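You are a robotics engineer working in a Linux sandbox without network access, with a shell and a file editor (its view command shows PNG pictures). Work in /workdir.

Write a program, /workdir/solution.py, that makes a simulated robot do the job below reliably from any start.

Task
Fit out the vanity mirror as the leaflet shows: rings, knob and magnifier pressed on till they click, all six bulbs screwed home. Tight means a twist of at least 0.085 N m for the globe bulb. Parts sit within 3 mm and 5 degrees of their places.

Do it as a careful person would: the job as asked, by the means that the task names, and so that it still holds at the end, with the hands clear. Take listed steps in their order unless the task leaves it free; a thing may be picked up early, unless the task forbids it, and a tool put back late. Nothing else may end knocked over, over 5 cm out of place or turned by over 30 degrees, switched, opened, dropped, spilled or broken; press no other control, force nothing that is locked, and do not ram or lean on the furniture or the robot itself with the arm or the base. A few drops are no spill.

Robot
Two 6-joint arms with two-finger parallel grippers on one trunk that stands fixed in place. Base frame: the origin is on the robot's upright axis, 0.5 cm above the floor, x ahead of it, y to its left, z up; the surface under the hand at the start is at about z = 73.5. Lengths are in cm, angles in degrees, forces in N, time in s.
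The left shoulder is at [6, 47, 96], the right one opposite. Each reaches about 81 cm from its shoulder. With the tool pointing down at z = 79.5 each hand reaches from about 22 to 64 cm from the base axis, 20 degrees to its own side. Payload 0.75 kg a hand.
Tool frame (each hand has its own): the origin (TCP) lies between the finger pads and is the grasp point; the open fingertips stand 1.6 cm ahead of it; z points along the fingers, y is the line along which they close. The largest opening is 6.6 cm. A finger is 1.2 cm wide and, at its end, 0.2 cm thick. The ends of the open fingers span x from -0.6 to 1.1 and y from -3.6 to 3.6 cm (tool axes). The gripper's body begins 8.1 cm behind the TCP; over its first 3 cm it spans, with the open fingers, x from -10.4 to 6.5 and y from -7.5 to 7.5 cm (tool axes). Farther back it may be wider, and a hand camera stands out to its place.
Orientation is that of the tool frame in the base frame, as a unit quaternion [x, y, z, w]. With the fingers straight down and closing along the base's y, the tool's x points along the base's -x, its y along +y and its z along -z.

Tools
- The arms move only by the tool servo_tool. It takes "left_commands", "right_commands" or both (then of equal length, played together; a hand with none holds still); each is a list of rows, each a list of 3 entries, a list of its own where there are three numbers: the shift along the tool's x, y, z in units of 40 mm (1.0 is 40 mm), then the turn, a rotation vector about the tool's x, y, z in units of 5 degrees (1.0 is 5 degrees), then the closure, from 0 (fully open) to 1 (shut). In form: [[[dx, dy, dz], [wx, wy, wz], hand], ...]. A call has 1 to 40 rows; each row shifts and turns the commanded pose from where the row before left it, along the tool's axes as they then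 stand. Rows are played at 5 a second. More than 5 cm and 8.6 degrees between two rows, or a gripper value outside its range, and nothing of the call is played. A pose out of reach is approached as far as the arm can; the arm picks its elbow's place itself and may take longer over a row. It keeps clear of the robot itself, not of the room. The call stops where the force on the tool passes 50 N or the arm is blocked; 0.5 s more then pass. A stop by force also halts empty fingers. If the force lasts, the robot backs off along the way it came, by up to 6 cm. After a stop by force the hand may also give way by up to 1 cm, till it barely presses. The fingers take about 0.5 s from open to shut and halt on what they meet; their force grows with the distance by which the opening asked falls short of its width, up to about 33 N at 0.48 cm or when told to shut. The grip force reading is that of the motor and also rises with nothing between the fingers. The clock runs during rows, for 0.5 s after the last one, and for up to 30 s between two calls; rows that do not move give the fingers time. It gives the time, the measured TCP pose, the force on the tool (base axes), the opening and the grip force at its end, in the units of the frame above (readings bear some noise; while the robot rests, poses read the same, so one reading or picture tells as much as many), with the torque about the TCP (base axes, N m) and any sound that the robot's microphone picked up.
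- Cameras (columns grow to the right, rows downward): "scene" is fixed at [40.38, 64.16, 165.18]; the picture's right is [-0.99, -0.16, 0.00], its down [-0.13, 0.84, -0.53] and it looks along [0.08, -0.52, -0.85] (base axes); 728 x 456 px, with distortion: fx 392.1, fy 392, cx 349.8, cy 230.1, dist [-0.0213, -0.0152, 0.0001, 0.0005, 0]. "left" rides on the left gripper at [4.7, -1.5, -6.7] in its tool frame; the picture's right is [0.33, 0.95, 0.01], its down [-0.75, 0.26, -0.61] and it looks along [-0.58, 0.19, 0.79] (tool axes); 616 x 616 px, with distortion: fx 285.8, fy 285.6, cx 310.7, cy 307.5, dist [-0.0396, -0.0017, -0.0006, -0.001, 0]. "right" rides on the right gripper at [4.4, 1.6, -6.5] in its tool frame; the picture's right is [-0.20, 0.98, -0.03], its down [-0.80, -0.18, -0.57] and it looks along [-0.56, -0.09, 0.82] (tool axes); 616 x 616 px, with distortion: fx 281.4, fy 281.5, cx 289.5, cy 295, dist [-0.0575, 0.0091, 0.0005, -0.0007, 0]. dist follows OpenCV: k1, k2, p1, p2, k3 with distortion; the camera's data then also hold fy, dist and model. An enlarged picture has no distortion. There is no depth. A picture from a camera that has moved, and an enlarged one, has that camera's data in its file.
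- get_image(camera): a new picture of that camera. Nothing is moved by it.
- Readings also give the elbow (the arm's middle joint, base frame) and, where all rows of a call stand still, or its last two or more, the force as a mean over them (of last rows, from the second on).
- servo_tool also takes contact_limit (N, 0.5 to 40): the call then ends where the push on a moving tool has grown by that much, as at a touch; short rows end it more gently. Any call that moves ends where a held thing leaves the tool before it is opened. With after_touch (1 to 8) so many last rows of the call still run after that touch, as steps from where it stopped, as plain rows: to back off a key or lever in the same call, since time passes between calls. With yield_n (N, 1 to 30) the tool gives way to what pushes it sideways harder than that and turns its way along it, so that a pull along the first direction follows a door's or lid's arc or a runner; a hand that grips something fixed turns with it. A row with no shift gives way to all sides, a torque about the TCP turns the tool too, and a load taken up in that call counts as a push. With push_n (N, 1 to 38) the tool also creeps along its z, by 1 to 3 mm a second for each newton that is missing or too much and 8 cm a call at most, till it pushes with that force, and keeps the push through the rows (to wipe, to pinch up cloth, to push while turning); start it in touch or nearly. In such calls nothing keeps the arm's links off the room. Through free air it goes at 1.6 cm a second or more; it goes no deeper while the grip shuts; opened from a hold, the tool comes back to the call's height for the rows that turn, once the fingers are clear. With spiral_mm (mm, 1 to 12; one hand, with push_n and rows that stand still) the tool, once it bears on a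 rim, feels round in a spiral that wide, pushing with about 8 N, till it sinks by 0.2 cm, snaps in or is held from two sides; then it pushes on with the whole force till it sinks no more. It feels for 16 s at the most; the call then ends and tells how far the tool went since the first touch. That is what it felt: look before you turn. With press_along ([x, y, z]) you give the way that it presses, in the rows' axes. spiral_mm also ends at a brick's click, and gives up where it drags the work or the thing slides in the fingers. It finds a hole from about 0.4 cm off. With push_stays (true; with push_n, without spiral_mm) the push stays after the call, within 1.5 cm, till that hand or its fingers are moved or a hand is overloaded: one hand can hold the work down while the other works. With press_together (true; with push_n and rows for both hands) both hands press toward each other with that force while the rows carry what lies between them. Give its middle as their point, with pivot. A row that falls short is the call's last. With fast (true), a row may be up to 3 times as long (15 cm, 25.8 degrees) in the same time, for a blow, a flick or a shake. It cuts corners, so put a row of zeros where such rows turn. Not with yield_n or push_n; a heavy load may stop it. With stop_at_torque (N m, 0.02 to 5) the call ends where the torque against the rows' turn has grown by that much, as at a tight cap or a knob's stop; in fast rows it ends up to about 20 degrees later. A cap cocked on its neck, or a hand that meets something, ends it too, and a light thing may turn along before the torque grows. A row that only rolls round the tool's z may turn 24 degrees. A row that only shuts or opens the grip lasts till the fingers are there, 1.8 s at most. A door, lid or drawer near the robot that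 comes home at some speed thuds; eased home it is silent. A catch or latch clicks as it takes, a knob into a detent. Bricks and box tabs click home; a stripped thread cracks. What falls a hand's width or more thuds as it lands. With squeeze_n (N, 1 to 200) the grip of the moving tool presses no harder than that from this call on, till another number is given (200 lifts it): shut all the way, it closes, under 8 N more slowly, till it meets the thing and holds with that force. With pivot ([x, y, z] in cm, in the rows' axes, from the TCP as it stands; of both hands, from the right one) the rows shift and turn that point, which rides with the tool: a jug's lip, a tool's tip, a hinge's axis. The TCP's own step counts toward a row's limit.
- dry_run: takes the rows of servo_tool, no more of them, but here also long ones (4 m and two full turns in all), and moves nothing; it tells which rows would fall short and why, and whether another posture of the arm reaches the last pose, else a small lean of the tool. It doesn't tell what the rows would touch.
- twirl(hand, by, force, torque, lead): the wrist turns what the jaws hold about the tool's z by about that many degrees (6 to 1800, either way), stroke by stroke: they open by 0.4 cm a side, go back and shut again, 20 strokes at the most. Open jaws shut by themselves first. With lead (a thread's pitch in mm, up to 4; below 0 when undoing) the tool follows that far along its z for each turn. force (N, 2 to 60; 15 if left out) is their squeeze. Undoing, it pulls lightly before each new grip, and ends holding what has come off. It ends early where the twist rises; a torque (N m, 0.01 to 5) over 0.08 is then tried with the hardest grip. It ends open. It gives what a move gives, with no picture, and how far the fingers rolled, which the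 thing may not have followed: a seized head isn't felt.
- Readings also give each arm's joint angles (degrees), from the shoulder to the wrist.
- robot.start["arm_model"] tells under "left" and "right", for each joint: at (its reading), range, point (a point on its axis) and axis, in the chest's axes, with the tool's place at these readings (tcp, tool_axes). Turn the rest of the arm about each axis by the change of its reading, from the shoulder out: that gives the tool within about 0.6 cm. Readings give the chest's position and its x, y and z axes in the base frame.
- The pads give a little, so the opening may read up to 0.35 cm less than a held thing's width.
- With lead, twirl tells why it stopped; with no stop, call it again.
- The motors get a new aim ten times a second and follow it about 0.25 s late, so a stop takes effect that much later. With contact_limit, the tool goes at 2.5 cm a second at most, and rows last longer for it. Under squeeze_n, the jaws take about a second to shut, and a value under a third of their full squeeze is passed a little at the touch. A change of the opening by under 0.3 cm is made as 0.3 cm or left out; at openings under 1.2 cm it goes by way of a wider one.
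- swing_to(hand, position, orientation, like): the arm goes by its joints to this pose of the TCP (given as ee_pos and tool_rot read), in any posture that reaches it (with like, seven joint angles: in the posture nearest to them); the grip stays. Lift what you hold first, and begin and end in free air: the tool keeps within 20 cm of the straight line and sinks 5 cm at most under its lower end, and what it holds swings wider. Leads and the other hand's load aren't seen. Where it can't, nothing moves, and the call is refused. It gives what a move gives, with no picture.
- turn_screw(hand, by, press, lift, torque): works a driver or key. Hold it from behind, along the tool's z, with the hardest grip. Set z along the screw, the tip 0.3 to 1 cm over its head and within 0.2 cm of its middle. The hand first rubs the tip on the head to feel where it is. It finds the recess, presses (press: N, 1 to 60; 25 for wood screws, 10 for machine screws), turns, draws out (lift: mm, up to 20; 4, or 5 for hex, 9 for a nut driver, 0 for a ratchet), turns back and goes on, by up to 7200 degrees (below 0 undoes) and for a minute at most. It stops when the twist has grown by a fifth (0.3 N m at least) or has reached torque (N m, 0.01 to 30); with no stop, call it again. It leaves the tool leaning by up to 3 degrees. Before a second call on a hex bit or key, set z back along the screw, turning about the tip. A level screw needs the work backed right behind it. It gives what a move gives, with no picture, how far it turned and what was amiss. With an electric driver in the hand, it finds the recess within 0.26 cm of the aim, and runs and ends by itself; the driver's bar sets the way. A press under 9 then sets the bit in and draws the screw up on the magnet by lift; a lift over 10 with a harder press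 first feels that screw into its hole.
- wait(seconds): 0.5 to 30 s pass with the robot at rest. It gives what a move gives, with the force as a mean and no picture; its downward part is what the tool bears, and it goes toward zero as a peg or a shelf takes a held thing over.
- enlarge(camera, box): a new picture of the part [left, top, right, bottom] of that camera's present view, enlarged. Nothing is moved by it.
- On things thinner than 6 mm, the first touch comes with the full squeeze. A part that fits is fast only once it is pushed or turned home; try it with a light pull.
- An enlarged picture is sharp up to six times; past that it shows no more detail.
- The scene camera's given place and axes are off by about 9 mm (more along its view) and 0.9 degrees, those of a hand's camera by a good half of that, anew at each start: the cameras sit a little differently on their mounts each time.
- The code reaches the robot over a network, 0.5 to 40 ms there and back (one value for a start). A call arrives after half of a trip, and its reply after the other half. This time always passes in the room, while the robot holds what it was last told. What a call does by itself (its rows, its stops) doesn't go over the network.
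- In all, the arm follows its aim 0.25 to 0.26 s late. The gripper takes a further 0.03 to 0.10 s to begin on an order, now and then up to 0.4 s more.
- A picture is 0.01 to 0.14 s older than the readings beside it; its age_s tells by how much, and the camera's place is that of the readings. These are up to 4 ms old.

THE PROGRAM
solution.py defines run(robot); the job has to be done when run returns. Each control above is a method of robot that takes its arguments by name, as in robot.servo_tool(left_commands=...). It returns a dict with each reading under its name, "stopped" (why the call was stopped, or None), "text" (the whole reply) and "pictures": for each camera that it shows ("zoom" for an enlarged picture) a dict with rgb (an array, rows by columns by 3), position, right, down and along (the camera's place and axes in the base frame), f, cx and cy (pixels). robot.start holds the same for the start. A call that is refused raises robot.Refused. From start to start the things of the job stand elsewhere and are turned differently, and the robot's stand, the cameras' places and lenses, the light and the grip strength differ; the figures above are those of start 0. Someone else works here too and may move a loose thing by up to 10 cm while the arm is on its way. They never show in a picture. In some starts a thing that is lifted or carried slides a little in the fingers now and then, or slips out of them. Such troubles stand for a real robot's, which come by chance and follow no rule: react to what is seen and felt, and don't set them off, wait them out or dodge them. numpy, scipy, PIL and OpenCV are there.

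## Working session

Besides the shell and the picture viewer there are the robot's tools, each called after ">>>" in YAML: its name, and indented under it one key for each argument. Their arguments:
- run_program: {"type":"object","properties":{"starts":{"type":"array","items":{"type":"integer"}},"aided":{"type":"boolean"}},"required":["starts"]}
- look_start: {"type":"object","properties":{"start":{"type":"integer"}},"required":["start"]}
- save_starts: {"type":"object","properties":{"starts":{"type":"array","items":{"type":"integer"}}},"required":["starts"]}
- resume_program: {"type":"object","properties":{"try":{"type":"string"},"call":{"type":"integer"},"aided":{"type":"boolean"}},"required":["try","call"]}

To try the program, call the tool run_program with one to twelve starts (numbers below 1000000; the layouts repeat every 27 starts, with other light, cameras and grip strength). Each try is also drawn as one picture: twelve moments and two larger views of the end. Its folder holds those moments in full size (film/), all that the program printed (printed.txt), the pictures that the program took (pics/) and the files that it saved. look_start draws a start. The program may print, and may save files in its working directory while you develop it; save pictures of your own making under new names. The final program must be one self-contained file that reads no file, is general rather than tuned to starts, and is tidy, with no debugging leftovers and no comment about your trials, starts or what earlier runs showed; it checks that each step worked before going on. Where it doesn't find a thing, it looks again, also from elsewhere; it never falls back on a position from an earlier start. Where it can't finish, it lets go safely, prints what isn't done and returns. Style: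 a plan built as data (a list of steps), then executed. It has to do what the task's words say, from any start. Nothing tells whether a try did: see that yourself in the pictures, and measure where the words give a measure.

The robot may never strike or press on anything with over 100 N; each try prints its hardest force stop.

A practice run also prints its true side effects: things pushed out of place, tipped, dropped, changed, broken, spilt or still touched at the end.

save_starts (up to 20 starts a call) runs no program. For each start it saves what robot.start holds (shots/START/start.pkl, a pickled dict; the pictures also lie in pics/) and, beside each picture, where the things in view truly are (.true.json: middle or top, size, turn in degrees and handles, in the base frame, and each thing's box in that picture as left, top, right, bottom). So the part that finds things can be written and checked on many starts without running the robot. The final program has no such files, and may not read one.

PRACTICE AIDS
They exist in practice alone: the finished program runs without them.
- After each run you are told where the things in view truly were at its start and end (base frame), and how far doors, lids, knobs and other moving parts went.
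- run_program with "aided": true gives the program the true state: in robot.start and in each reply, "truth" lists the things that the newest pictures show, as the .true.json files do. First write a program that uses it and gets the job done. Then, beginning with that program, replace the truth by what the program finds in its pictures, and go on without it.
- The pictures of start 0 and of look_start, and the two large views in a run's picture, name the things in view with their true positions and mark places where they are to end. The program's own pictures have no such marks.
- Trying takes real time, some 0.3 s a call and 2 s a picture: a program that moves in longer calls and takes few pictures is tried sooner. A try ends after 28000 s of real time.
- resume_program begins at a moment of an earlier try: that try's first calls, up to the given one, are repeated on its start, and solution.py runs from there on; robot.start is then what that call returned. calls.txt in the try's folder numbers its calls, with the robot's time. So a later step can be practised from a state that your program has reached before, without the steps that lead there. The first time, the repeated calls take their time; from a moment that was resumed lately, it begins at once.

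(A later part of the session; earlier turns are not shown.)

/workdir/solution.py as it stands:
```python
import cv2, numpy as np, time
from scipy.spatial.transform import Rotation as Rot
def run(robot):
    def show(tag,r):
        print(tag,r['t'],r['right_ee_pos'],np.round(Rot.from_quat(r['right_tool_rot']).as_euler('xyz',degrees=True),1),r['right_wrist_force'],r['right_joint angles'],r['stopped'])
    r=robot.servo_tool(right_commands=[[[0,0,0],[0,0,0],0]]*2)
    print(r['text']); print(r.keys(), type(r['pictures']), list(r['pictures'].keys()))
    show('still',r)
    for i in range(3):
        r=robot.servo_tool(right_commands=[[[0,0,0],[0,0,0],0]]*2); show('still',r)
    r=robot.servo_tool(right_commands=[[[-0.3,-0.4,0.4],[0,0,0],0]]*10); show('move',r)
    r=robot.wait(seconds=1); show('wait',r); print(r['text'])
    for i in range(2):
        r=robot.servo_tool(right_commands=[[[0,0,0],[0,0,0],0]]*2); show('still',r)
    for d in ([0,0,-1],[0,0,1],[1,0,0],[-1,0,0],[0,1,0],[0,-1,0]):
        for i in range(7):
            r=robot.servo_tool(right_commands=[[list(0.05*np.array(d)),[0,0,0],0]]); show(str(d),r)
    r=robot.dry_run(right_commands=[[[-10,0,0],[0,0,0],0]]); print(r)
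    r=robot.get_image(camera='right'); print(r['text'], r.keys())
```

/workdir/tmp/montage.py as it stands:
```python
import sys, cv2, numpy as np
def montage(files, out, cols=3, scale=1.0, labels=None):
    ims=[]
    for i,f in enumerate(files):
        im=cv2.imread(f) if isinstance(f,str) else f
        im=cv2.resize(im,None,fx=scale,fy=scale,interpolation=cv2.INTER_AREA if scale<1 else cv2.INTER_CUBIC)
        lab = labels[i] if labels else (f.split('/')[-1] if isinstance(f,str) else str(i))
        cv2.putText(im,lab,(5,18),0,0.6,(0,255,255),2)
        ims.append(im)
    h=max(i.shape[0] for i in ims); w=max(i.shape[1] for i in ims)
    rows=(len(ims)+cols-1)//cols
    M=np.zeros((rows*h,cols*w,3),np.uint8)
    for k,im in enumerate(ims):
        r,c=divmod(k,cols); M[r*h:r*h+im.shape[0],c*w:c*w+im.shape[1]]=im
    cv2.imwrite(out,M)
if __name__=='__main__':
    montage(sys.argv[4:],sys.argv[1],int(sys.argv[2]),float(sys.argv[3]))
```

```bash
cd /workdir; mkdir -p src exp
cat > exp/lib0.py <<'E'
import pickle, math, time
import cv2
import numpy as np
from scipy.spatial.transform import Rotation as Rot
np.set_printoptions(precision=2,suppress=True,linewidth=200)
SIGN={'left':-1.0,'right':1.0}
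UPPER,OFFSET,FORE,HAND=math.hypot(30,5.955),math.degrees(math.atan2(5.955,30)),30.0,19.97
TOOL=np.array([[0,0,1.],[0,1,0],[-1,0,0]])
def rot(axis,deg):
    c,s=math.cos(math.radians(deg)),math.sin(math.radians(deg))
    if axis=='x': return np.array([[1,0,0],[0,c,-s],[0,s,c]])
    if axis=='y': return np.array([[c,0,s],[0,1,0],[-s,0,c]])
    return np.array([[c,-s,0],[s,c,0],[0,0,1]])
def shoulder(h): return np.array([6,-47*SIGN[h],96.])
def chain(h,q):
    s=SIGN[h]; A=rot('z',s*q[0]); o=shoulder(h)
    e=o+A@rot('y',q[1]+OFFSET)@[0,0,UPPER]
    B=A@rot('y',q[1]+q[2]-90); w=e+B[:,0]*FORE
    C=B@rot('x',s*q[3]); D=C@rot('y',q[4])@rot('x',s*q[5])
    return w+D[:,0]*HAND, D@TOOL, [o,o,e,w,w,w],[s*A[:,2],A[:,1],A[:,1],s*B[:,0],C[:,1],s*D[:,0]]
def fk(h,q): return chain(h,q)[:2]
def jac(h,q):
    p,R,P,A=chain(h,q)
    return np.array([np.r_[np.cross(a,p-o),a] for o,a in zip(P,A)]).T
def ik(h,p,R,near=None):
    s=SIGN[h]; w=np.asarray(p)-R[:,2]*HAND-shoulder(h); r=math.hypot(w[0],w[1]); d=math.hypot(r,w[2])
    if d>UPPER+FORE-1e-3: return None
    az=math.degrees(math.atan2(w[1],w[0]))
    a=math.degrees(math.acos((UPPER**2+d*d-FORE**2)/(2*UPPER*d))); b=math.degrees(math.acos((FORE**2+d*d-UPPER**2)/(2*FORE*d)))
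    el=math.degrees(math.atan2(w[2],r)); q2=90-el-a-OFFSET; pitch=b-el
    M=(rot('z',az)@rot('y',pitch)).T@R@TOOL.T
    q6=math.degrees(math.acos(np.clip(M[0,0],-1,1))); q5=math.degrees(math.atan2(M[1,0],-M[2,0])); 
    sols=[]
    for a5,a6 in((q5,q6),((q5+360)%360-180,-q6)):
        N=(rot('x',a5)@rot('y',a6)).T@M; a7=math.degrees(math.atan2(N[2,1],N[1,1]))
        sols.append(np.array([s*az,q2,pitch+90-q2,s*a5,a6,s*a7]))
    n5=0 if near is None else near[3]
    return min(sols,key=lambda q:abs(q[3]-n5))
def down(h,p,tilt=0,roll=0):
    "tool leaning outward by tilt in the arm plane, rolled about its z"
    d=np.asarray(p)-shoulder(h); az=math.degrees(math.atan2(d[1],d[0]))
    return rot('z',az)@rot('y',90-tilt)@TOOL@rot('z',roll)
LOG=[]
class Arm:
    def __init__(s,robot,h):
        s.robot,s.h=robot,h; s.grip=0.0; s.read(robot.start); s.qc=s.q.copy()
    def read(s,r):
        h=s.h; s.r=r; s.p=np.array(r[h+'_ee_pos']); s.q=np.delete(r[h+'_joint angles'],2).astype(float)
        s.R=fk(h,s.q)[1]; s.f=np.array(r.get(h+'_mean force',r[h+'_wrist_force'])); s.w=r[h+'_grip_width']
    def rows(s,qs,grips=None):
        rows=[]; p,R=fk(s.h,s.qc)
        for k,q in enumerate(qs):
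            p1,R1=fk(s.h,q); g=s.grip if grips is None else grips[k]
            rows.append([list(R.T@(p1-p)/4),list(Rot.from_matrix(R.T@R1).as_rotvec(degrees=True)/5),g]); p,R=p1,R1
        return rows
    def play(s,qs,tag='',**kw):
        for i in range(0,len(qs),40):
            part=qs[i:i+40]
            r=s.robot.servo_tool(**{s.h+'_commands':s.rows(part)},**kw); s.qc=np.array(part[-1]); s.read(r)
            LOG.append(dict(h=s.h,tag=tag,qc=s.qc.copy(),q=s.q.copy(),r={k:v for k,v in r.items() if k not in('pictures','text')}))
            if r['stopped']: print('STOPPED',r['stopped'])
        return r
    def moveq(s,q,step=3.0,hold=0,tag='',**kw):
        q=np.array(q,float); n=1
        while True:
            qs=[s.qc+(q-s.qc)*(k+1)/n for k in range(n)]
            rows=s.rows(qs)
            if max(np.linalg.norm(r[0])*4 for r in rows)<=step and max(np.linalg.norm(r[1])*5 for r in rows)<=7 and np.abs(q-s.qc).max()/n<8: break
            n+=1
        return s.play(qs+[q]*hold,tag,**kw)
    def snap(s,tag,box=None,cam=None):
        cam=cam or s.h
        r=s.robot.get_image(camera=cam) if box is None else s.robot.enlarge(camera=cam,box=box)
        pic=r['pictures'][cam if box is None else 'zoom']
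        LOG.append(dict(h=s.h,tag=tag,cam=cam,pic=pic,q=s.q.copy(),qc=s.qc.copy(),p=s.p.copy(),w=s.w,truth=r.get('truth')))
        return pic
def save(): pickle.dump(LOG,open('log.pkl','wb'))
def things(r,name): return [t for t in r['truth'] if t['name']==name]
E
cat > exp/e1.py <<'E'
def run(robot):
    arms={h:Arm(robot,h) for h in SIGN}
    m=things(robot.start,'vanity mirror')[0]; c=np.array(m['centre'])
    rng=np.random.default_rng(0)
    for h,a in arms.items(): a.moveq([10,0,80,0,90,10])
    for h,a in arms.items():
        sg=-SIGN[h]
        for k,(dx,dy,z,tilt,roll) in enumerate([(-8,10,100,0,0),(-8,10,90,0,0),(-8,10,84,0,0),(-8,10,84,0,-40*sg),(-8,10,84,0,40*sg),(-8,10,84,25,0),(-8,10,85,45,0),(3,10,85,15,0),(3,10,85,35,0),(-8,-3,85,25,0),(-8,-3,85,45,0),(0,0,95,25,0),(-10,20,92,10,0)]):
            p=np.array([c[0]+dx,c[1]+dy*sg,z]); q=ik(h,p,down(h,p,tilt,roll))
            if q is None or q[1]>68: print('skip',k); continue
            a.moveq(q,hold=3,tag='cal'); print(h,k,a.qc,a.qc-a.q,a.f,a.p-fk(h,a.q)[0]); a.snap('cal')
        a.moveq([10,0,80,0,90,10])
        p=np.array([45,-sg*-50.,90]); q=ik(h,p,down(h,p,10,0)); 
        a.moveq(q,hold=3)
        for j in range(6):
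            for d in (1,-1,1):
                dq=np.zeros(6); dq[j]=d*3
                a.moveq(q+dq,step=0.5,hold=6,tag=f'fric{j}'); print(h,j,d,a.qc-a.q,a.f,a.r[h+'_torque'])
        p=np.array([40,sg*45.,95]); R=down(h,p,10,0)
        r=robot.swing_to(hand=h,position=list(p),orientation=list(Rot.from_matrix(R).as_quat())); a.read(r); a.qc=ik(h,p,R); print('swing',a.qc-a.q,a.f)
        q=a.qc.copy()
        for d in (1,-1,1):
            a.moveq(q+3*d,step=0.5,hold=6,tag='after swing'); print(h,d,a.qc-a.q,a.f)
    save()
E
cat exp/lib0.py exp/e1.py > solution.py; python3 - <<'E'
import sys; sys.path.insert(0,'exp')
from lib0 import *
d=pickle.load(open('shots/0/start.pkl','rb'))
for h in SIGN:
    q=np.delete(d['arm_model'][h]['at'],2); p,R=fk(h,q); print(p,d[h+'_ee_pos'],ik(h,p,R)-q, Rot.from_matrix(R).as_quat())
q=np.array([20,30,70,25,40,-60.]); print(ik('left',*fk('left',q)),ik('right',*fk('right',q)))
E
```

```text
[ 37.9   25.31 103.14] [37.91, 25.32, 103.14] [ 0.  0. -0.  0.  0.  0.] [ 0.    1.    0.   -0.01]
[ 34.22  -9.08 100.69] [34.22, -9.08, 100.68] [ 0. -0.  0. -0. -0.  0.] [-0.    1.   -0.01 -0.  ]
[ 20.  30.  70.  25.  40. -60.] [ 20.  30.  70.  25.  40. -60.]
```

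>>> run_program:
  starts: [25]
  aided: true

```text
start 25: the program ran to its end; ended at 220 s after 102 calls; force stops 0; side effects: none; picture: runs/006_start25/film.png
truly, at the start (base frame, cm): vanity mirror middle [40.4, -5.3, 75.5], turned -96.0 degrees; trim ring middle [28.5, -30.4, 74.1], turned -8.0 degrees; trim ring middle [44.3, -31.1, 74.1], turned -152.0 degrees; trim ring middle [67.8, -24.5, 74.1], turned 77.0 degrees; trim ring middle [52.9, -34.0, 74.1], turned 2.0 degrees; trim ring middle [48.5, -38.6, 74.1], turned 32.0 degrees; trim ring middle [56.1, -25.2, 74.1], turned -147.0 degrees; globe bulb middle [30.5, 21.8, 75.1], turned -148.0 degrees; globe bulb middle [46.2, 28.3, 77.2], turned -1.0 degrees; globe bulb middle [73.0, 31.3, 75.1], turned -53.0 degrees; globe bulb middle [62.6, 13.6, 75.0], turned -45.0 degrees; globe bulb middle [42.7, 39.7, 75.1], turned 76.0 degrees; globe bulb middle [51.2, 14.4, 75.1], turned -117.0 degrees; dimmer knob middle [34.2, -48.3, 74.3], turned -93.0 degrees; magnifying mirror middle [55.7, -41.7, 74.2], turned 21.0 degrees; bulb rack middle [46.6, 24.8, 74.5], turned -83.0 degrees
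truly, at the end (base frame, cm): vanity mirror middle [40.4, -5.3, 75.5], turned -96.0 degrees; trim ring middle [28.5, -30.4, 74.1], turned -8.0 degrees; trim ring middle [44.3, -31.1, 74.1], turned -152.0 degrees; trim ring middle [67.8, -24.5, 74.1], turned 77.0 degrees; trim ring middle [52.9, -34.0, 74.1], turned 2.0 degrees; trim ring middle [48.5, -38.6, 74.1], turned 32.0 degrees; trim ring middle [56.1, -25.2, 74.1], turned -147.0 degrees; globe bulb middle [30.5, 21.8, 75.1], turned -148.0 degrees; globe bulb middle [46.2, 28.3, 77.2], turned -1.0 degrees; globe bulb middle [73.0, 31.3, 75.1], turned -53.0 degrees; globe bulb middle [42.7, 39.7, 75.1], turned 76.0 degrees; globe bulb middle [51.2, 14.4, 75.1], turned -117.0 degrees; dimmer knob middle [34.2, -48.3, 74.3], turned -93.0 degrees; magnifying mirror middle [55.7, -41.7, 74.2], turned 21.0 degrees; bulb rack middle [46.6, 24.8, 74.5], turned -83.0 degrees
.98  0.39] [ 0.02 -0.02  0.01]
right 8 [ 40.28  20.13 113.66   0.    11.21  -0.  ] [-0.12 -1.27  0.56  0.6  -0.69 -0.8 ] [ 4.61  4.29 -2.22] [0.02 0.   0.01]
right 9 [59.43 26.66 97.95  0.   30.39 -0.  ] [ 0.13  0.66 -0.55  0.8   0.19 -0.4 ] [-3.23 -5.76  0.19] [0.03 0.04 0.02]
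right 10 [ 59.43  23.49 113.73   0.    -2.22   0.  ] [ 0.23 -1.41  0.63 -2.4  -0.82  2.8 ] [ 3.2   5.35 -2.93] [0.   0.04 0.  ]
right 11 [50.48 22.16 84.18  0.   48.66 -0.  ] [-0.12 -1.64 -0.32  0.1  -0.04  0.2 ] [-0.15  0.3  -3.59] [-0.06  0.02 -0.02]
right 12 [ 41.65  -5.47 124.95   0.    50.52  -0.  ] [-0.15 -0.57  0.25  0.    0.02 -0.  ] [ 4.09  4.06 -0.79] [-0.02 -0.   -0.04]
right 0 1 [ 0.3   0.54  0.11 -1.1  -0.35  0.8 ] [-1.03 -0.31  1.59] [-0.04, 0.07, -0.01]
right 0 -1 [ 0.    0.54  0.11 -0.8  -0.35  0.4 ] [0.04 0.03 1.65] [0.0, 0.09, 0.01]
right 0 1 [ 0.2   0.54  0.11 -0.9  -0.25  0.4 ] [-0.15 -0.59  1.66] [0.0, 0.09, 0.04]
right 1 1 [-0.3   0.54  0.11 -0.8  -0.25  0.5 ] [-1.74  0.27  1.19] [0.06, 0.02, 0.01]
right 1 -1 [ 0.1  -1.56  0.11 -0.7  -0.45  0.6 ] [ 1.48 -0.55 -3.17] [0.01, -0.11, 0.01]
right 1 1 [ 0.1   0.54  0.11 -0.9  -0.25  0.5 ] [-1.53 -0.06  1.62] [0.01, 0.12, -0.02]
right 2 1 [ 0.1  -1.46  0.61 -0.9  -0.25  0.5 ] [ 6.14 -0.74 -1.56] [0.0, -0.01, 0.0]
right 2 -1 [ 0.   -1.46 -0.29 -0.8  -0.35  0.4 ] [-0.12 -0.03 -3.99] [0.06, -0.02, 0.02]
right 2 1 [ 0.1  -1.36  0.31 -1.1  -0.35  0.7 ] [ 6.41 -0.17 -1.  ] [0.02, 0.14, 0.02]
right 3 1 [ 0.1  -1.36 -0.59 -0.9  -0.25  0.6 ] [-0.64  0.06 -3.11] [-0.04, 0.09, 0.05]
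right 3 -1 [ 0.1  -1.36 -0.39 -1.   -0.25  0.7 ] [-0.06 -0.29 -2.98] [0.03, 0.12, -0.03]
right 3 1 [ 0.1  -1.26 -0.29 -0.9  -0.15  0.5 ] [-0.3   0.22 -3.47] [-0.06, -0.03, 0.0]
right 4 1 [ 0.1  -1.26 -0.29 -1.1   0.25  0.6 ] [ 0.58  0.08 -3.23] [0.01, -0.2, -0.03]
right 4 -1 [ 0.1  -1.26 -0.29 -0.8  -0.25  0.6 ] [ 0.55  0.07 -2.13] [-0.04, 0.16, 0.02]
right 4 1 [ 0.1  -1.26 -0.29 -1.    0.35  0.6 ] [ 0.51 -0.06 -2.96] [0.0, -0.17, 0.02]
right 5 1 [ 0.1  -1.26 -0.29 -1.2  -0.15  1.3 ] [ 1.29  0.24 -1.93] [-0.04, 0.2, 0.03]
right 5 -1 [ 0.1  -1.26 -0.29 -0.9  -0.15 -0.1 ] [ 1.02 -0.13 -2.27] [0.07, 0.09, 0.0]
right 5 1 [ 0.1  -1.26 -0.29 -0.9  -0.15  0.9 ] [ 0.48 -0.15 -2.65] [-0.02, -0.03, 0.03]
swing [ 0.27 -2.    0.31 -0.2  -0.   -0.1 ] [ 4.6  0.5 -0.5]
right 1 [ 0.17 -0.1   0.11  0.2   0.2   0.2 ] [ 0.7  -0.2   1.69]
right -1 [-0.23 -1.9  -0.79  0.   -0.3  -0.3 ] [ 0.28  0.42 -2.82]
right 1 [ 0.07 -0.2   0.01  0.2   0.6   0.1 ] [ 0.57 -0.2   1.76]
```

```bash
cd /workdir; ls runs/006_start25; head -48 runs/006_start25/printed.txt | cut -c1-150; python3 - <<'E'
import sys,glob,pickle; sys.path.insert(0,'tmp')
from montage import *
L=pickle.load(open('runs/006_start25/log.pkl','rb'))
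ims=[l['pic']['rgb'][...,::-1].copy() for l in L if 'pic' in l]
montage(ims[13:25],'tmp/m0.png',4,0.75)
E
```

```text
calls.txt
film
film.png
log.pkl
pics
printed.txt
solution.py
left 0 [58.03 29.29 59.34  0.   91.37  0.  ] [ 0.13  0.39  0.14  0.1  -0.23 -0.2 ] [-3.61  5.57 -1.86] [-0.01 -0.03  0.03]
left 1 [58.03 32.18 73.78  0.   74.04 -0.  ] [ 0.03  0.78  0.28  0.1  -0.16 -0.1 ] [ 0.8  -0.99  2.44] [0.04 0.01 0.04]
left 2 [58.03 36.51 78.32  0.   65.17 -0.  ] [ 0.03  1.11  0.02  0.1  -0.13 -0.1 ] [ 0.95 -1.29  2.  ] [ 0.01  0.01 -0.01]
left 3 [58.03 36.51 78.32  0.   65.17 40.  ] [ 0.03  0.81  0.02  0.1  -0.23  0.3 ] [-2.04  3.36  1.05] [ 0.03 -0.    0.  ]
left 4 [ 58.03  36.51  78.32   0.    65.17 -40.  ] [ 0.03  0.51  0.02  0.3  -0.33 -0.3 ] [-2.72  4.78  0.95] [-0.   -0.02  0.03]
left 5 [ 58.03  24.69 103.8   -0.    26.51   0.  ] [ 0.03 -1.61  0.6   0.1  -0.59  0.5 ] [ 3.55 -6.46 -2.65] [-0.01 -0.04  0.03]
left 6 [ 58.03  20.84 118.61  -0.    -4.45   0.  ] [ 0.13 -1.36  0.61  2.9  -0.85 -2.7 ] [ 3.08 -5.08 -3.38] [-0.02 -0.02  0.01]
left 7 [48.52 38.97 73.13 -0.   52.9   0.  ] [-0.08  0.77 -0.67 -0.1   0.3   0.1 ] [-5.61  6.52  0.07] [ 0.01 -0.05  0.06]
left 8 [48.52 30.9  94.37  0.   19.73 -0.  ] [-0.08 -1.8   0.67 -0.3  -0.57  0.5 ] [ 5.14 -6.18 -2.56] [-0.    0.02 -0.03]
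left 9 [64.48 43.06 67.95 -0.   43.99  0.  ] [ 0.08  0.66 -0.65  0.6   0.09 -0.5 ] [-3.95  8.32  0.59] [-0.03 -0.04  0.06]
left 10 [64.48 36.7  88.7  -0.    9.61  0.  ] [-0.02 -1.9   0.6   1.6  -0.59 -1.5 ] [ 3.53 -7.99 -2.94] [ 0.04  0.02 -0.01]
left 11 [56.67 41.08 51.98  0.   61.94 -0.  ] [-0.03  0.78 -0.52  0.1  -0.16  0.1 ] [-6.48  9.36 -2.1 ] [-0.04 -0.01 -0.04]
left 12 [ 52.93   8.01 108.12  -0.    53.87   0.  ] [-0.17 -1.39  0.62 -0.1  -0.43  0.1 ] [ 3.74 -5.6  -0.36] [ 0.04 -0.03  0.04]
left 0 1 [ 0.5   0.44  0.11 -1.5  -0.15  1.1 ] [1.06 0.38 2.33] [-0.05, 0.12, 0.04]
left 0 -1 [ 0.1   0.34  0.11 -1.3  -0.15  0.9 ] [ 0.63 -0.19  2.17] [-0.1, 0.15, 0.04]
left 0 1 [ 0.3   0.34  0.11 -1.2  -0.15  0.8 ] [-0.68  0.27  1.84] [-0.04, 0.1, -0.02]
left 1 1 [ 0.    0.24  0.11 -1.3  -0.15  0.9 ] [-2.5  -0.52  1.16] [0.0, -0.09, 0.02]
left 1 -1 [ 0.3  -1.86  0.11 -1.3  -0.35  1.1 ] [ 1.4   0.32 -3.52] [-0.07, -0.13, 0.03]
left 1 1 [ 0.1   0.44  0.11 -1.1  -0.15  0.7 ] [-1.29  0.19  1.97] [0.01, 0.13, -0.04]
left 2 1 [ 0.1  -1.76  0.61 -1.2  -0.05  0.8 ] [ 6.59  0.57 -1.89] [0.04, -0.04, 0.01]
left 2 -1 [ 0.2  -1.66 -0.49 -1.4  -0.25  1.1 ] [ 0.19 -0.17 -3.62] [0.01, 0.11, 0.0]
left 2 1 [ 0.2  -1.56  0.41 -1.4  -0.05  1.1 ] [ 6.51  0.3  -1.29] [0.06, 0.03, -0.01]
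left 3 1 [ 0.2  -1.46 -0.79 -1.   -0.05  1.  ] [-0.03 -0.06 -3.06] [0.01, 0.14, -0.04]
left 3 -1 [ 0.2  -1.46 -0.49 -1.2  -0.15  0.9 ] [-0.1   0.06 -3.37] [-0.07, -0.03, 0.02]
left 3 1 [ 0.2  -1.46 -0.39 -1.4  -0.15  1.1 ] [-0.75 -0.05 -3.59] [-0.01, -0.12, 0.01]
left 4 1 [ 0.2  -1.46 -0.39 -1.3   0.35  1.  ] [ 0.24  0.2  -3.39] [0.0, -0.15, 0.04]
left 4 -1 [ 0.2  -1.46 -0.39 -1.2   0.05  0.9 ] [ 2.14  0.58 -2.16] [0.01, 0.14, 0.02]
left 4 1 [ 0.2  -1.46 -0.39 -1.2   0.45  0.8 ] [ 2.44  0.41 -2.78] [0.02, -0.11, 0.01]
left 5 1 [ 0.1  -1.46 -0.39 -1.1  -0.15  0.9 ] [ 0.88  0.52 -2.41] [-0.06, 0.12, -0.01]
left 5 -1 [ 0.1  -1.46 -0.39 -1.3   0.05  0.8 ] [ 2.1  -0.06 -2.09] [0.05, 0.16, 0.0]
left 5 1 [ 0.1  -1.46 -0.39 -1.4  -0.05  1.6 ] [-1.1  -0.34 -3.58] [0.06, -0.12, -0.05]
swing [ 0.37 -2.    0.31 -0.3  -0.    0.1 ] [ 5.  -0.3 -0.5]
left 1 [ 0.27 -0.   -0.09  0.    0.3   0.4 ] [0.15 0.06 1.51]
left -1 [-0.03 -1.9  -0.79 -0.3  -0.4   0.1 ] [ 0.61 -0.28 -3.24]
left 1 [ 0.17 -0.3   0.21  0.4   0.3   0.1 ] [0.73 0.37 2.01]
right 0 [50.21 11.   87.32  0.   81.68  0.  ] [ 0.11  0.9   0.22  0.1  -0.12 -0.1 ] [0.71 0.49 2.87] [-0.01 -0.03  0.02]
right 1 [50.21 16.56 99.31  0.   64.13 -0.  ] [ 0.11  0.96  0.21  0.1  -0.07 -0.2 ] [0.78 0.98 2.09] [ 0.03 -0.02 -0.03]
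right 2 [ 50.21  22.32 103.42   0.    54.27   0.  ] [ 0.21  0.92  0.22  0.2  -0.03 -0.2 ] [1.15 0.92 2.26] [-0.04  0.03  0.  ]
right 3 [ 50.21  22.32 103.42   0.    54.27  40.  ] [ 0.11  0.62  0.22  0.   -0.33  0.5 ] [-0.49 -0.45  1.83] [ 0.04 -0.05 -0.04]
right 4 [ 50.21  22.32 103.42   0.    54.27 -40.  ] [ 0.01  0.52  0.22  0.2  -0.33 -0.3 ] [-0.67 -0.7   1.11] [0.01 0.01 0.02]
right 5 [ 50.21  12.51 124.38  -0.    18.11   0.  ] [ 0.01 -1.09  0.58  0.2  -0.59  0.4 ] [ 3.87  4.74 -2.54] [-0.03  0.01  0.  ]
right 6 [ 50.21  10.1  137.65   0.   -12.75  -0.  ] [ 0.01 -0.9   0.35 -0.6  -0.35  0.8 ] [ 3.03  4.31 -3.11] [-0.03  0.01  0.  ]
right 7 [40.28 26.03 96.33 -0.   42.65  0.  ] [-0.22  0.73 -0.37 -0.1  -0.05  0.1 ] [-4.78 -3.98  0.39] [ 0.02 -0.02  0.01]
right 8 [ 40.28  20.13 113.66   0.    11.21  -0.  ] [-0.12 -1.27  0.56  0.6  -0.69 -0.8 ] [ 4.61  4.29 -2.22] [0.02 0.   0.01]
right 9 [59.43 26.66 97.95  0.   30.39 -0.  ] [ 0.13  0.66 -0.55  0.8   0.19 -0.4 ] [-3.23 -5.76  0.19] [0.03 0.04 0.02]
right 10 [ 59.43  23.49 113.73   0.    -2.22   0.  ] [ 0.23 -1.41  0.63 -2.4  -0.82  2.8 ] [ 3.2   5.35 -2.93] [0.   0.04 0.  ]
right 11 [50.48 22.16 84.18  0.   48.66 -0.  ] [-0.12 -1.64 -0.32  0.1  -0.04  0.2 ] [-0.15  0.3  -3.59] [-0.06  0.02 -0.02]
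right 12 [ 41.65  -5.47 124.95   0.    50.52  -0.  ] [-0.15 -0.57  0.25  0.    0.02 -0.  ] [ 4.09  4.06 -0.79] [-0.02 -0.   -0.04]
```

View /workdir/tmp/m0.png

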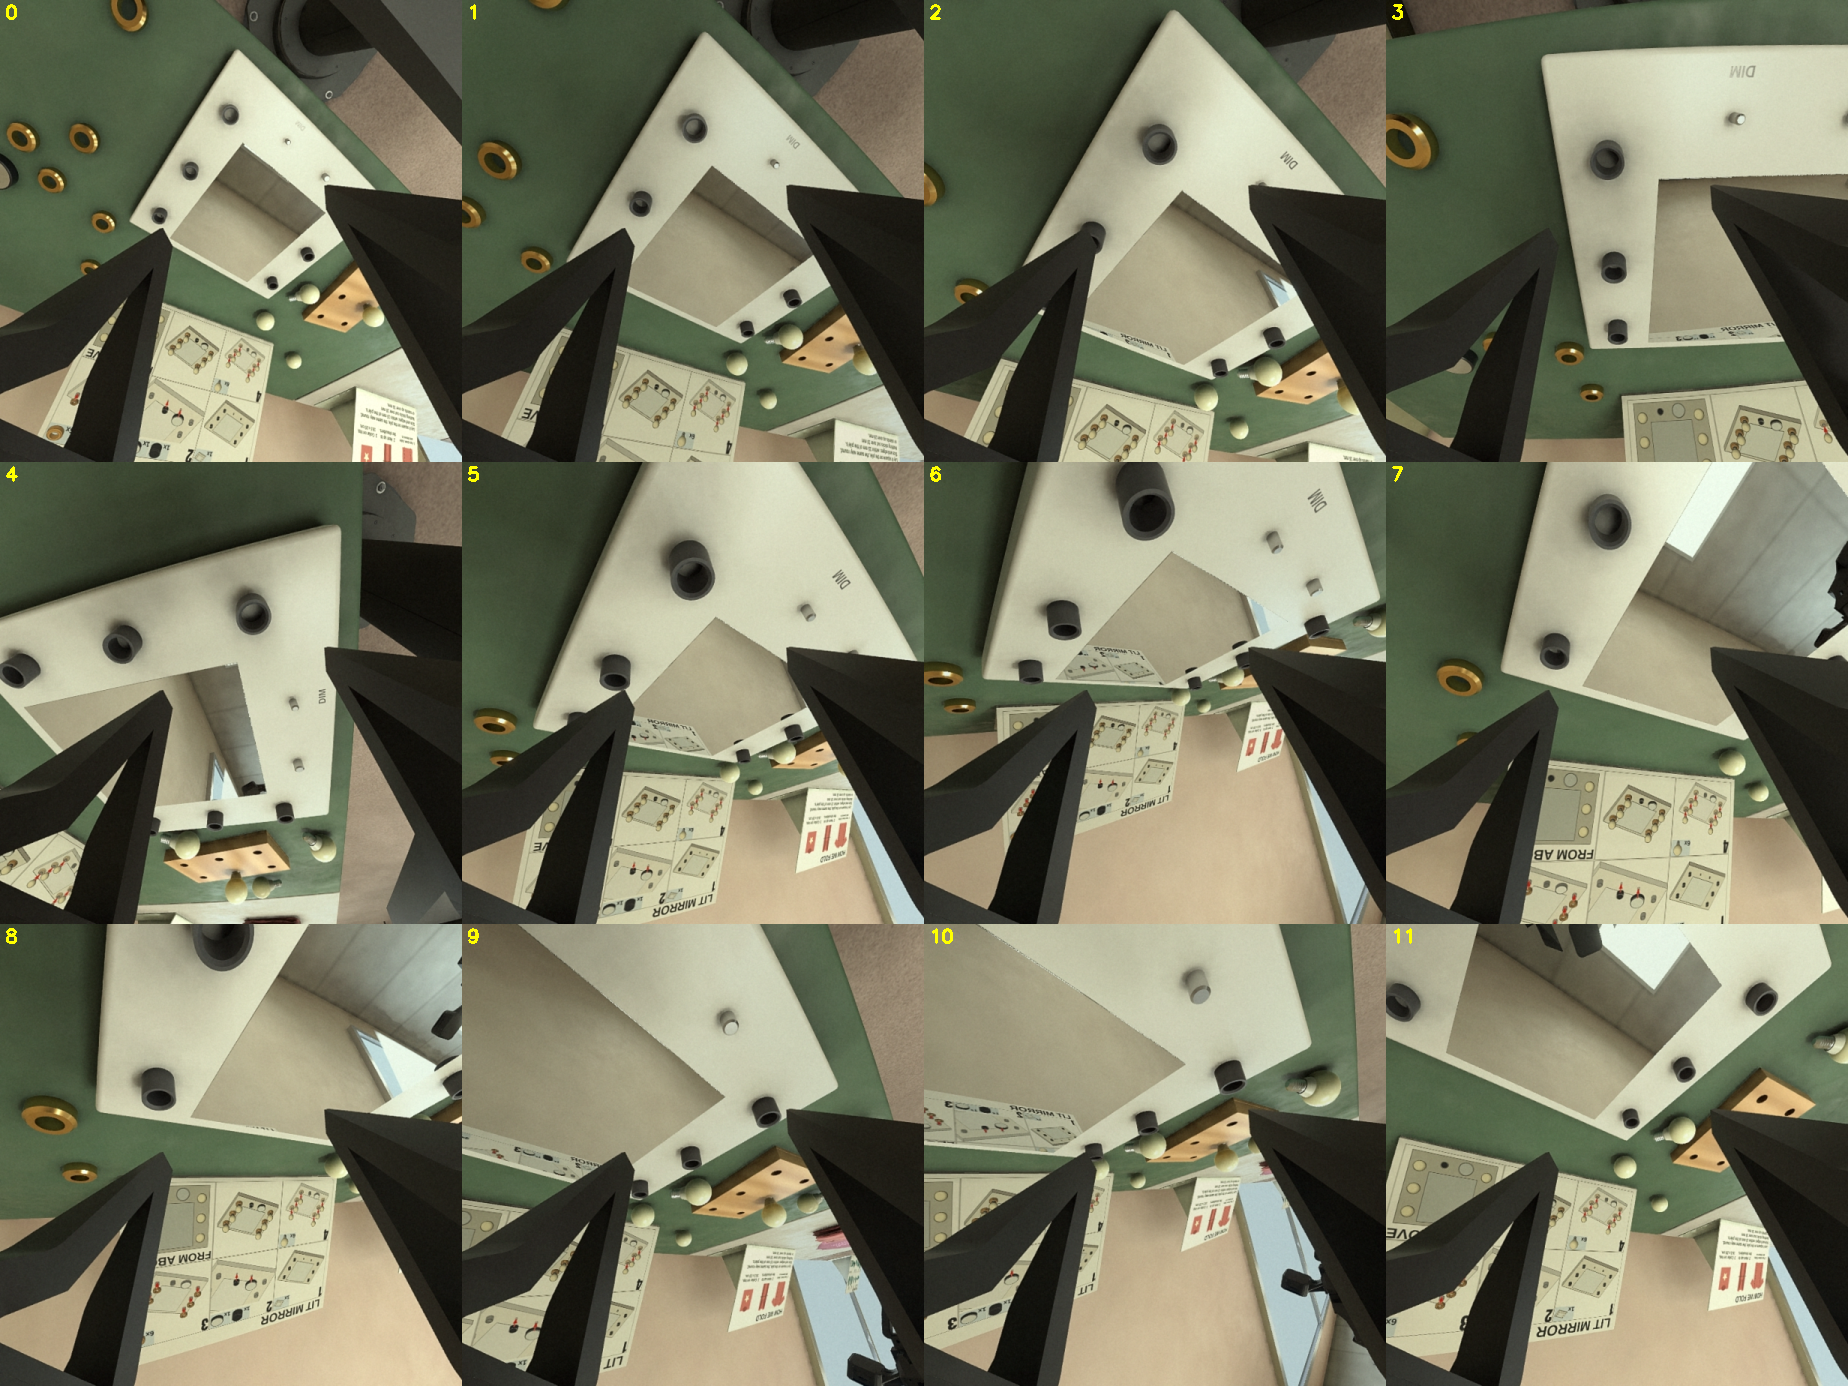

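```bash
cd /workdir
cat > exp/vis0.py <<'E'
from scipy.ndimage import map_coordinates
from scipy.optimize import least_squares
class View:
    def __init__(s,pic):
        s.rgb=np.asarray(pic['rgb']); s.pos=np.array(pic['position'],float)
        u,_,vt=np.linalg.svd(np.array([pic['right'],pic['down'],pic['along']],float).T); s.R=u@vt
        s.K=np.array([[pic['f'],0,pic['cx']],[0,pic.get('fy',pic['f']),pic['cy']],[0,0,1.]]); s.dist=np.array(pic.get('dist',np.zeros(5)),float)
        s.img=cv2.GaussianBlur(s.rgb.astype(np.float32),(0,0),0.7)
    def project(s,P):
        C=(np.asarray(P,float)-s.pos)@s.R; z=np.maximum(C[...,2],1e-3)
        x,y=np.clip(C[...,0]/z,-1.8,1.8),np.clip(C[...,1]/z,-1.8,1.8); r=np.minimum(x*x+y*y,3); k1,k2,p1,p2,k3=s.dist
        g=1+r*(k1+r*(k2+r*k3))
        return np.stack([(x*g+2*p1*x*y+p2*(r+2*x*x))*s.K[0,0]+s.K[0,2],(y*g+p1*(r+2*y*y)+2*p2*x*y)*s.K[1,1]+s.K[1,2]],-1)
    def rays(s,uv):
        n=cv2.undistortPoints(np.asarray(uv,float).reshape(-1,1,2),s.K,s.dist).reshape(-1,2)
        d=np.c_[n,np.ones(len(n))]@s.R.T
        return d/np.linalg.norm(d,axis=1,keepdims=True)
    def on_level(s,uv,z):
        d=s.rays(uv); return s.pos+d*((z-s.pos[2])/d[:,2:])
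    def sample(s,uv,img=None):
        img=s.img if img is None else img
        return cv2.remap(img,uv[...,0].astype(np.float32),uv[...,1].astype(np.float32),cv2.INTER_LINEAR,borderMode=cv2.BORDER_REPLICATE)
E
cat > tmp/g1.py <<'E'
import sys; sys.path.insert(0,'tmp')
exec(open('exp/lib0.py').read()); exec(open('exp/vis0.py').read())
from montage import *
L=[l for l in pickle.load(open('runs/006_start25/log.pkl','rb')) if 'pic' in l]
c=np.array([40.4,-5.3,73.4]); Rm=rot('z',-96)
ims=[]
for k in (0,1,13,14):
    v=View(L[k]['pic']); g=np.mgrid[-18:18:.06,-18:18:.06]; P=np.stack([g[1],-g[0],g[0]*0+2.6],-1)@Rm.T+c
    im=v.sample(v.project(P)).astype(np.uint8)[...,::-1].copy()
    for t in range(-15,16,5):
        i=int((t+18)/.06); im[i,::4]=(0,0,255); im[::4,i]=(0,0,255)
    ims.append(im)
montage(ims,'tmp/m0.png',2,1)
E
python3 tmp/g1.py
```

```text
(no output)
```

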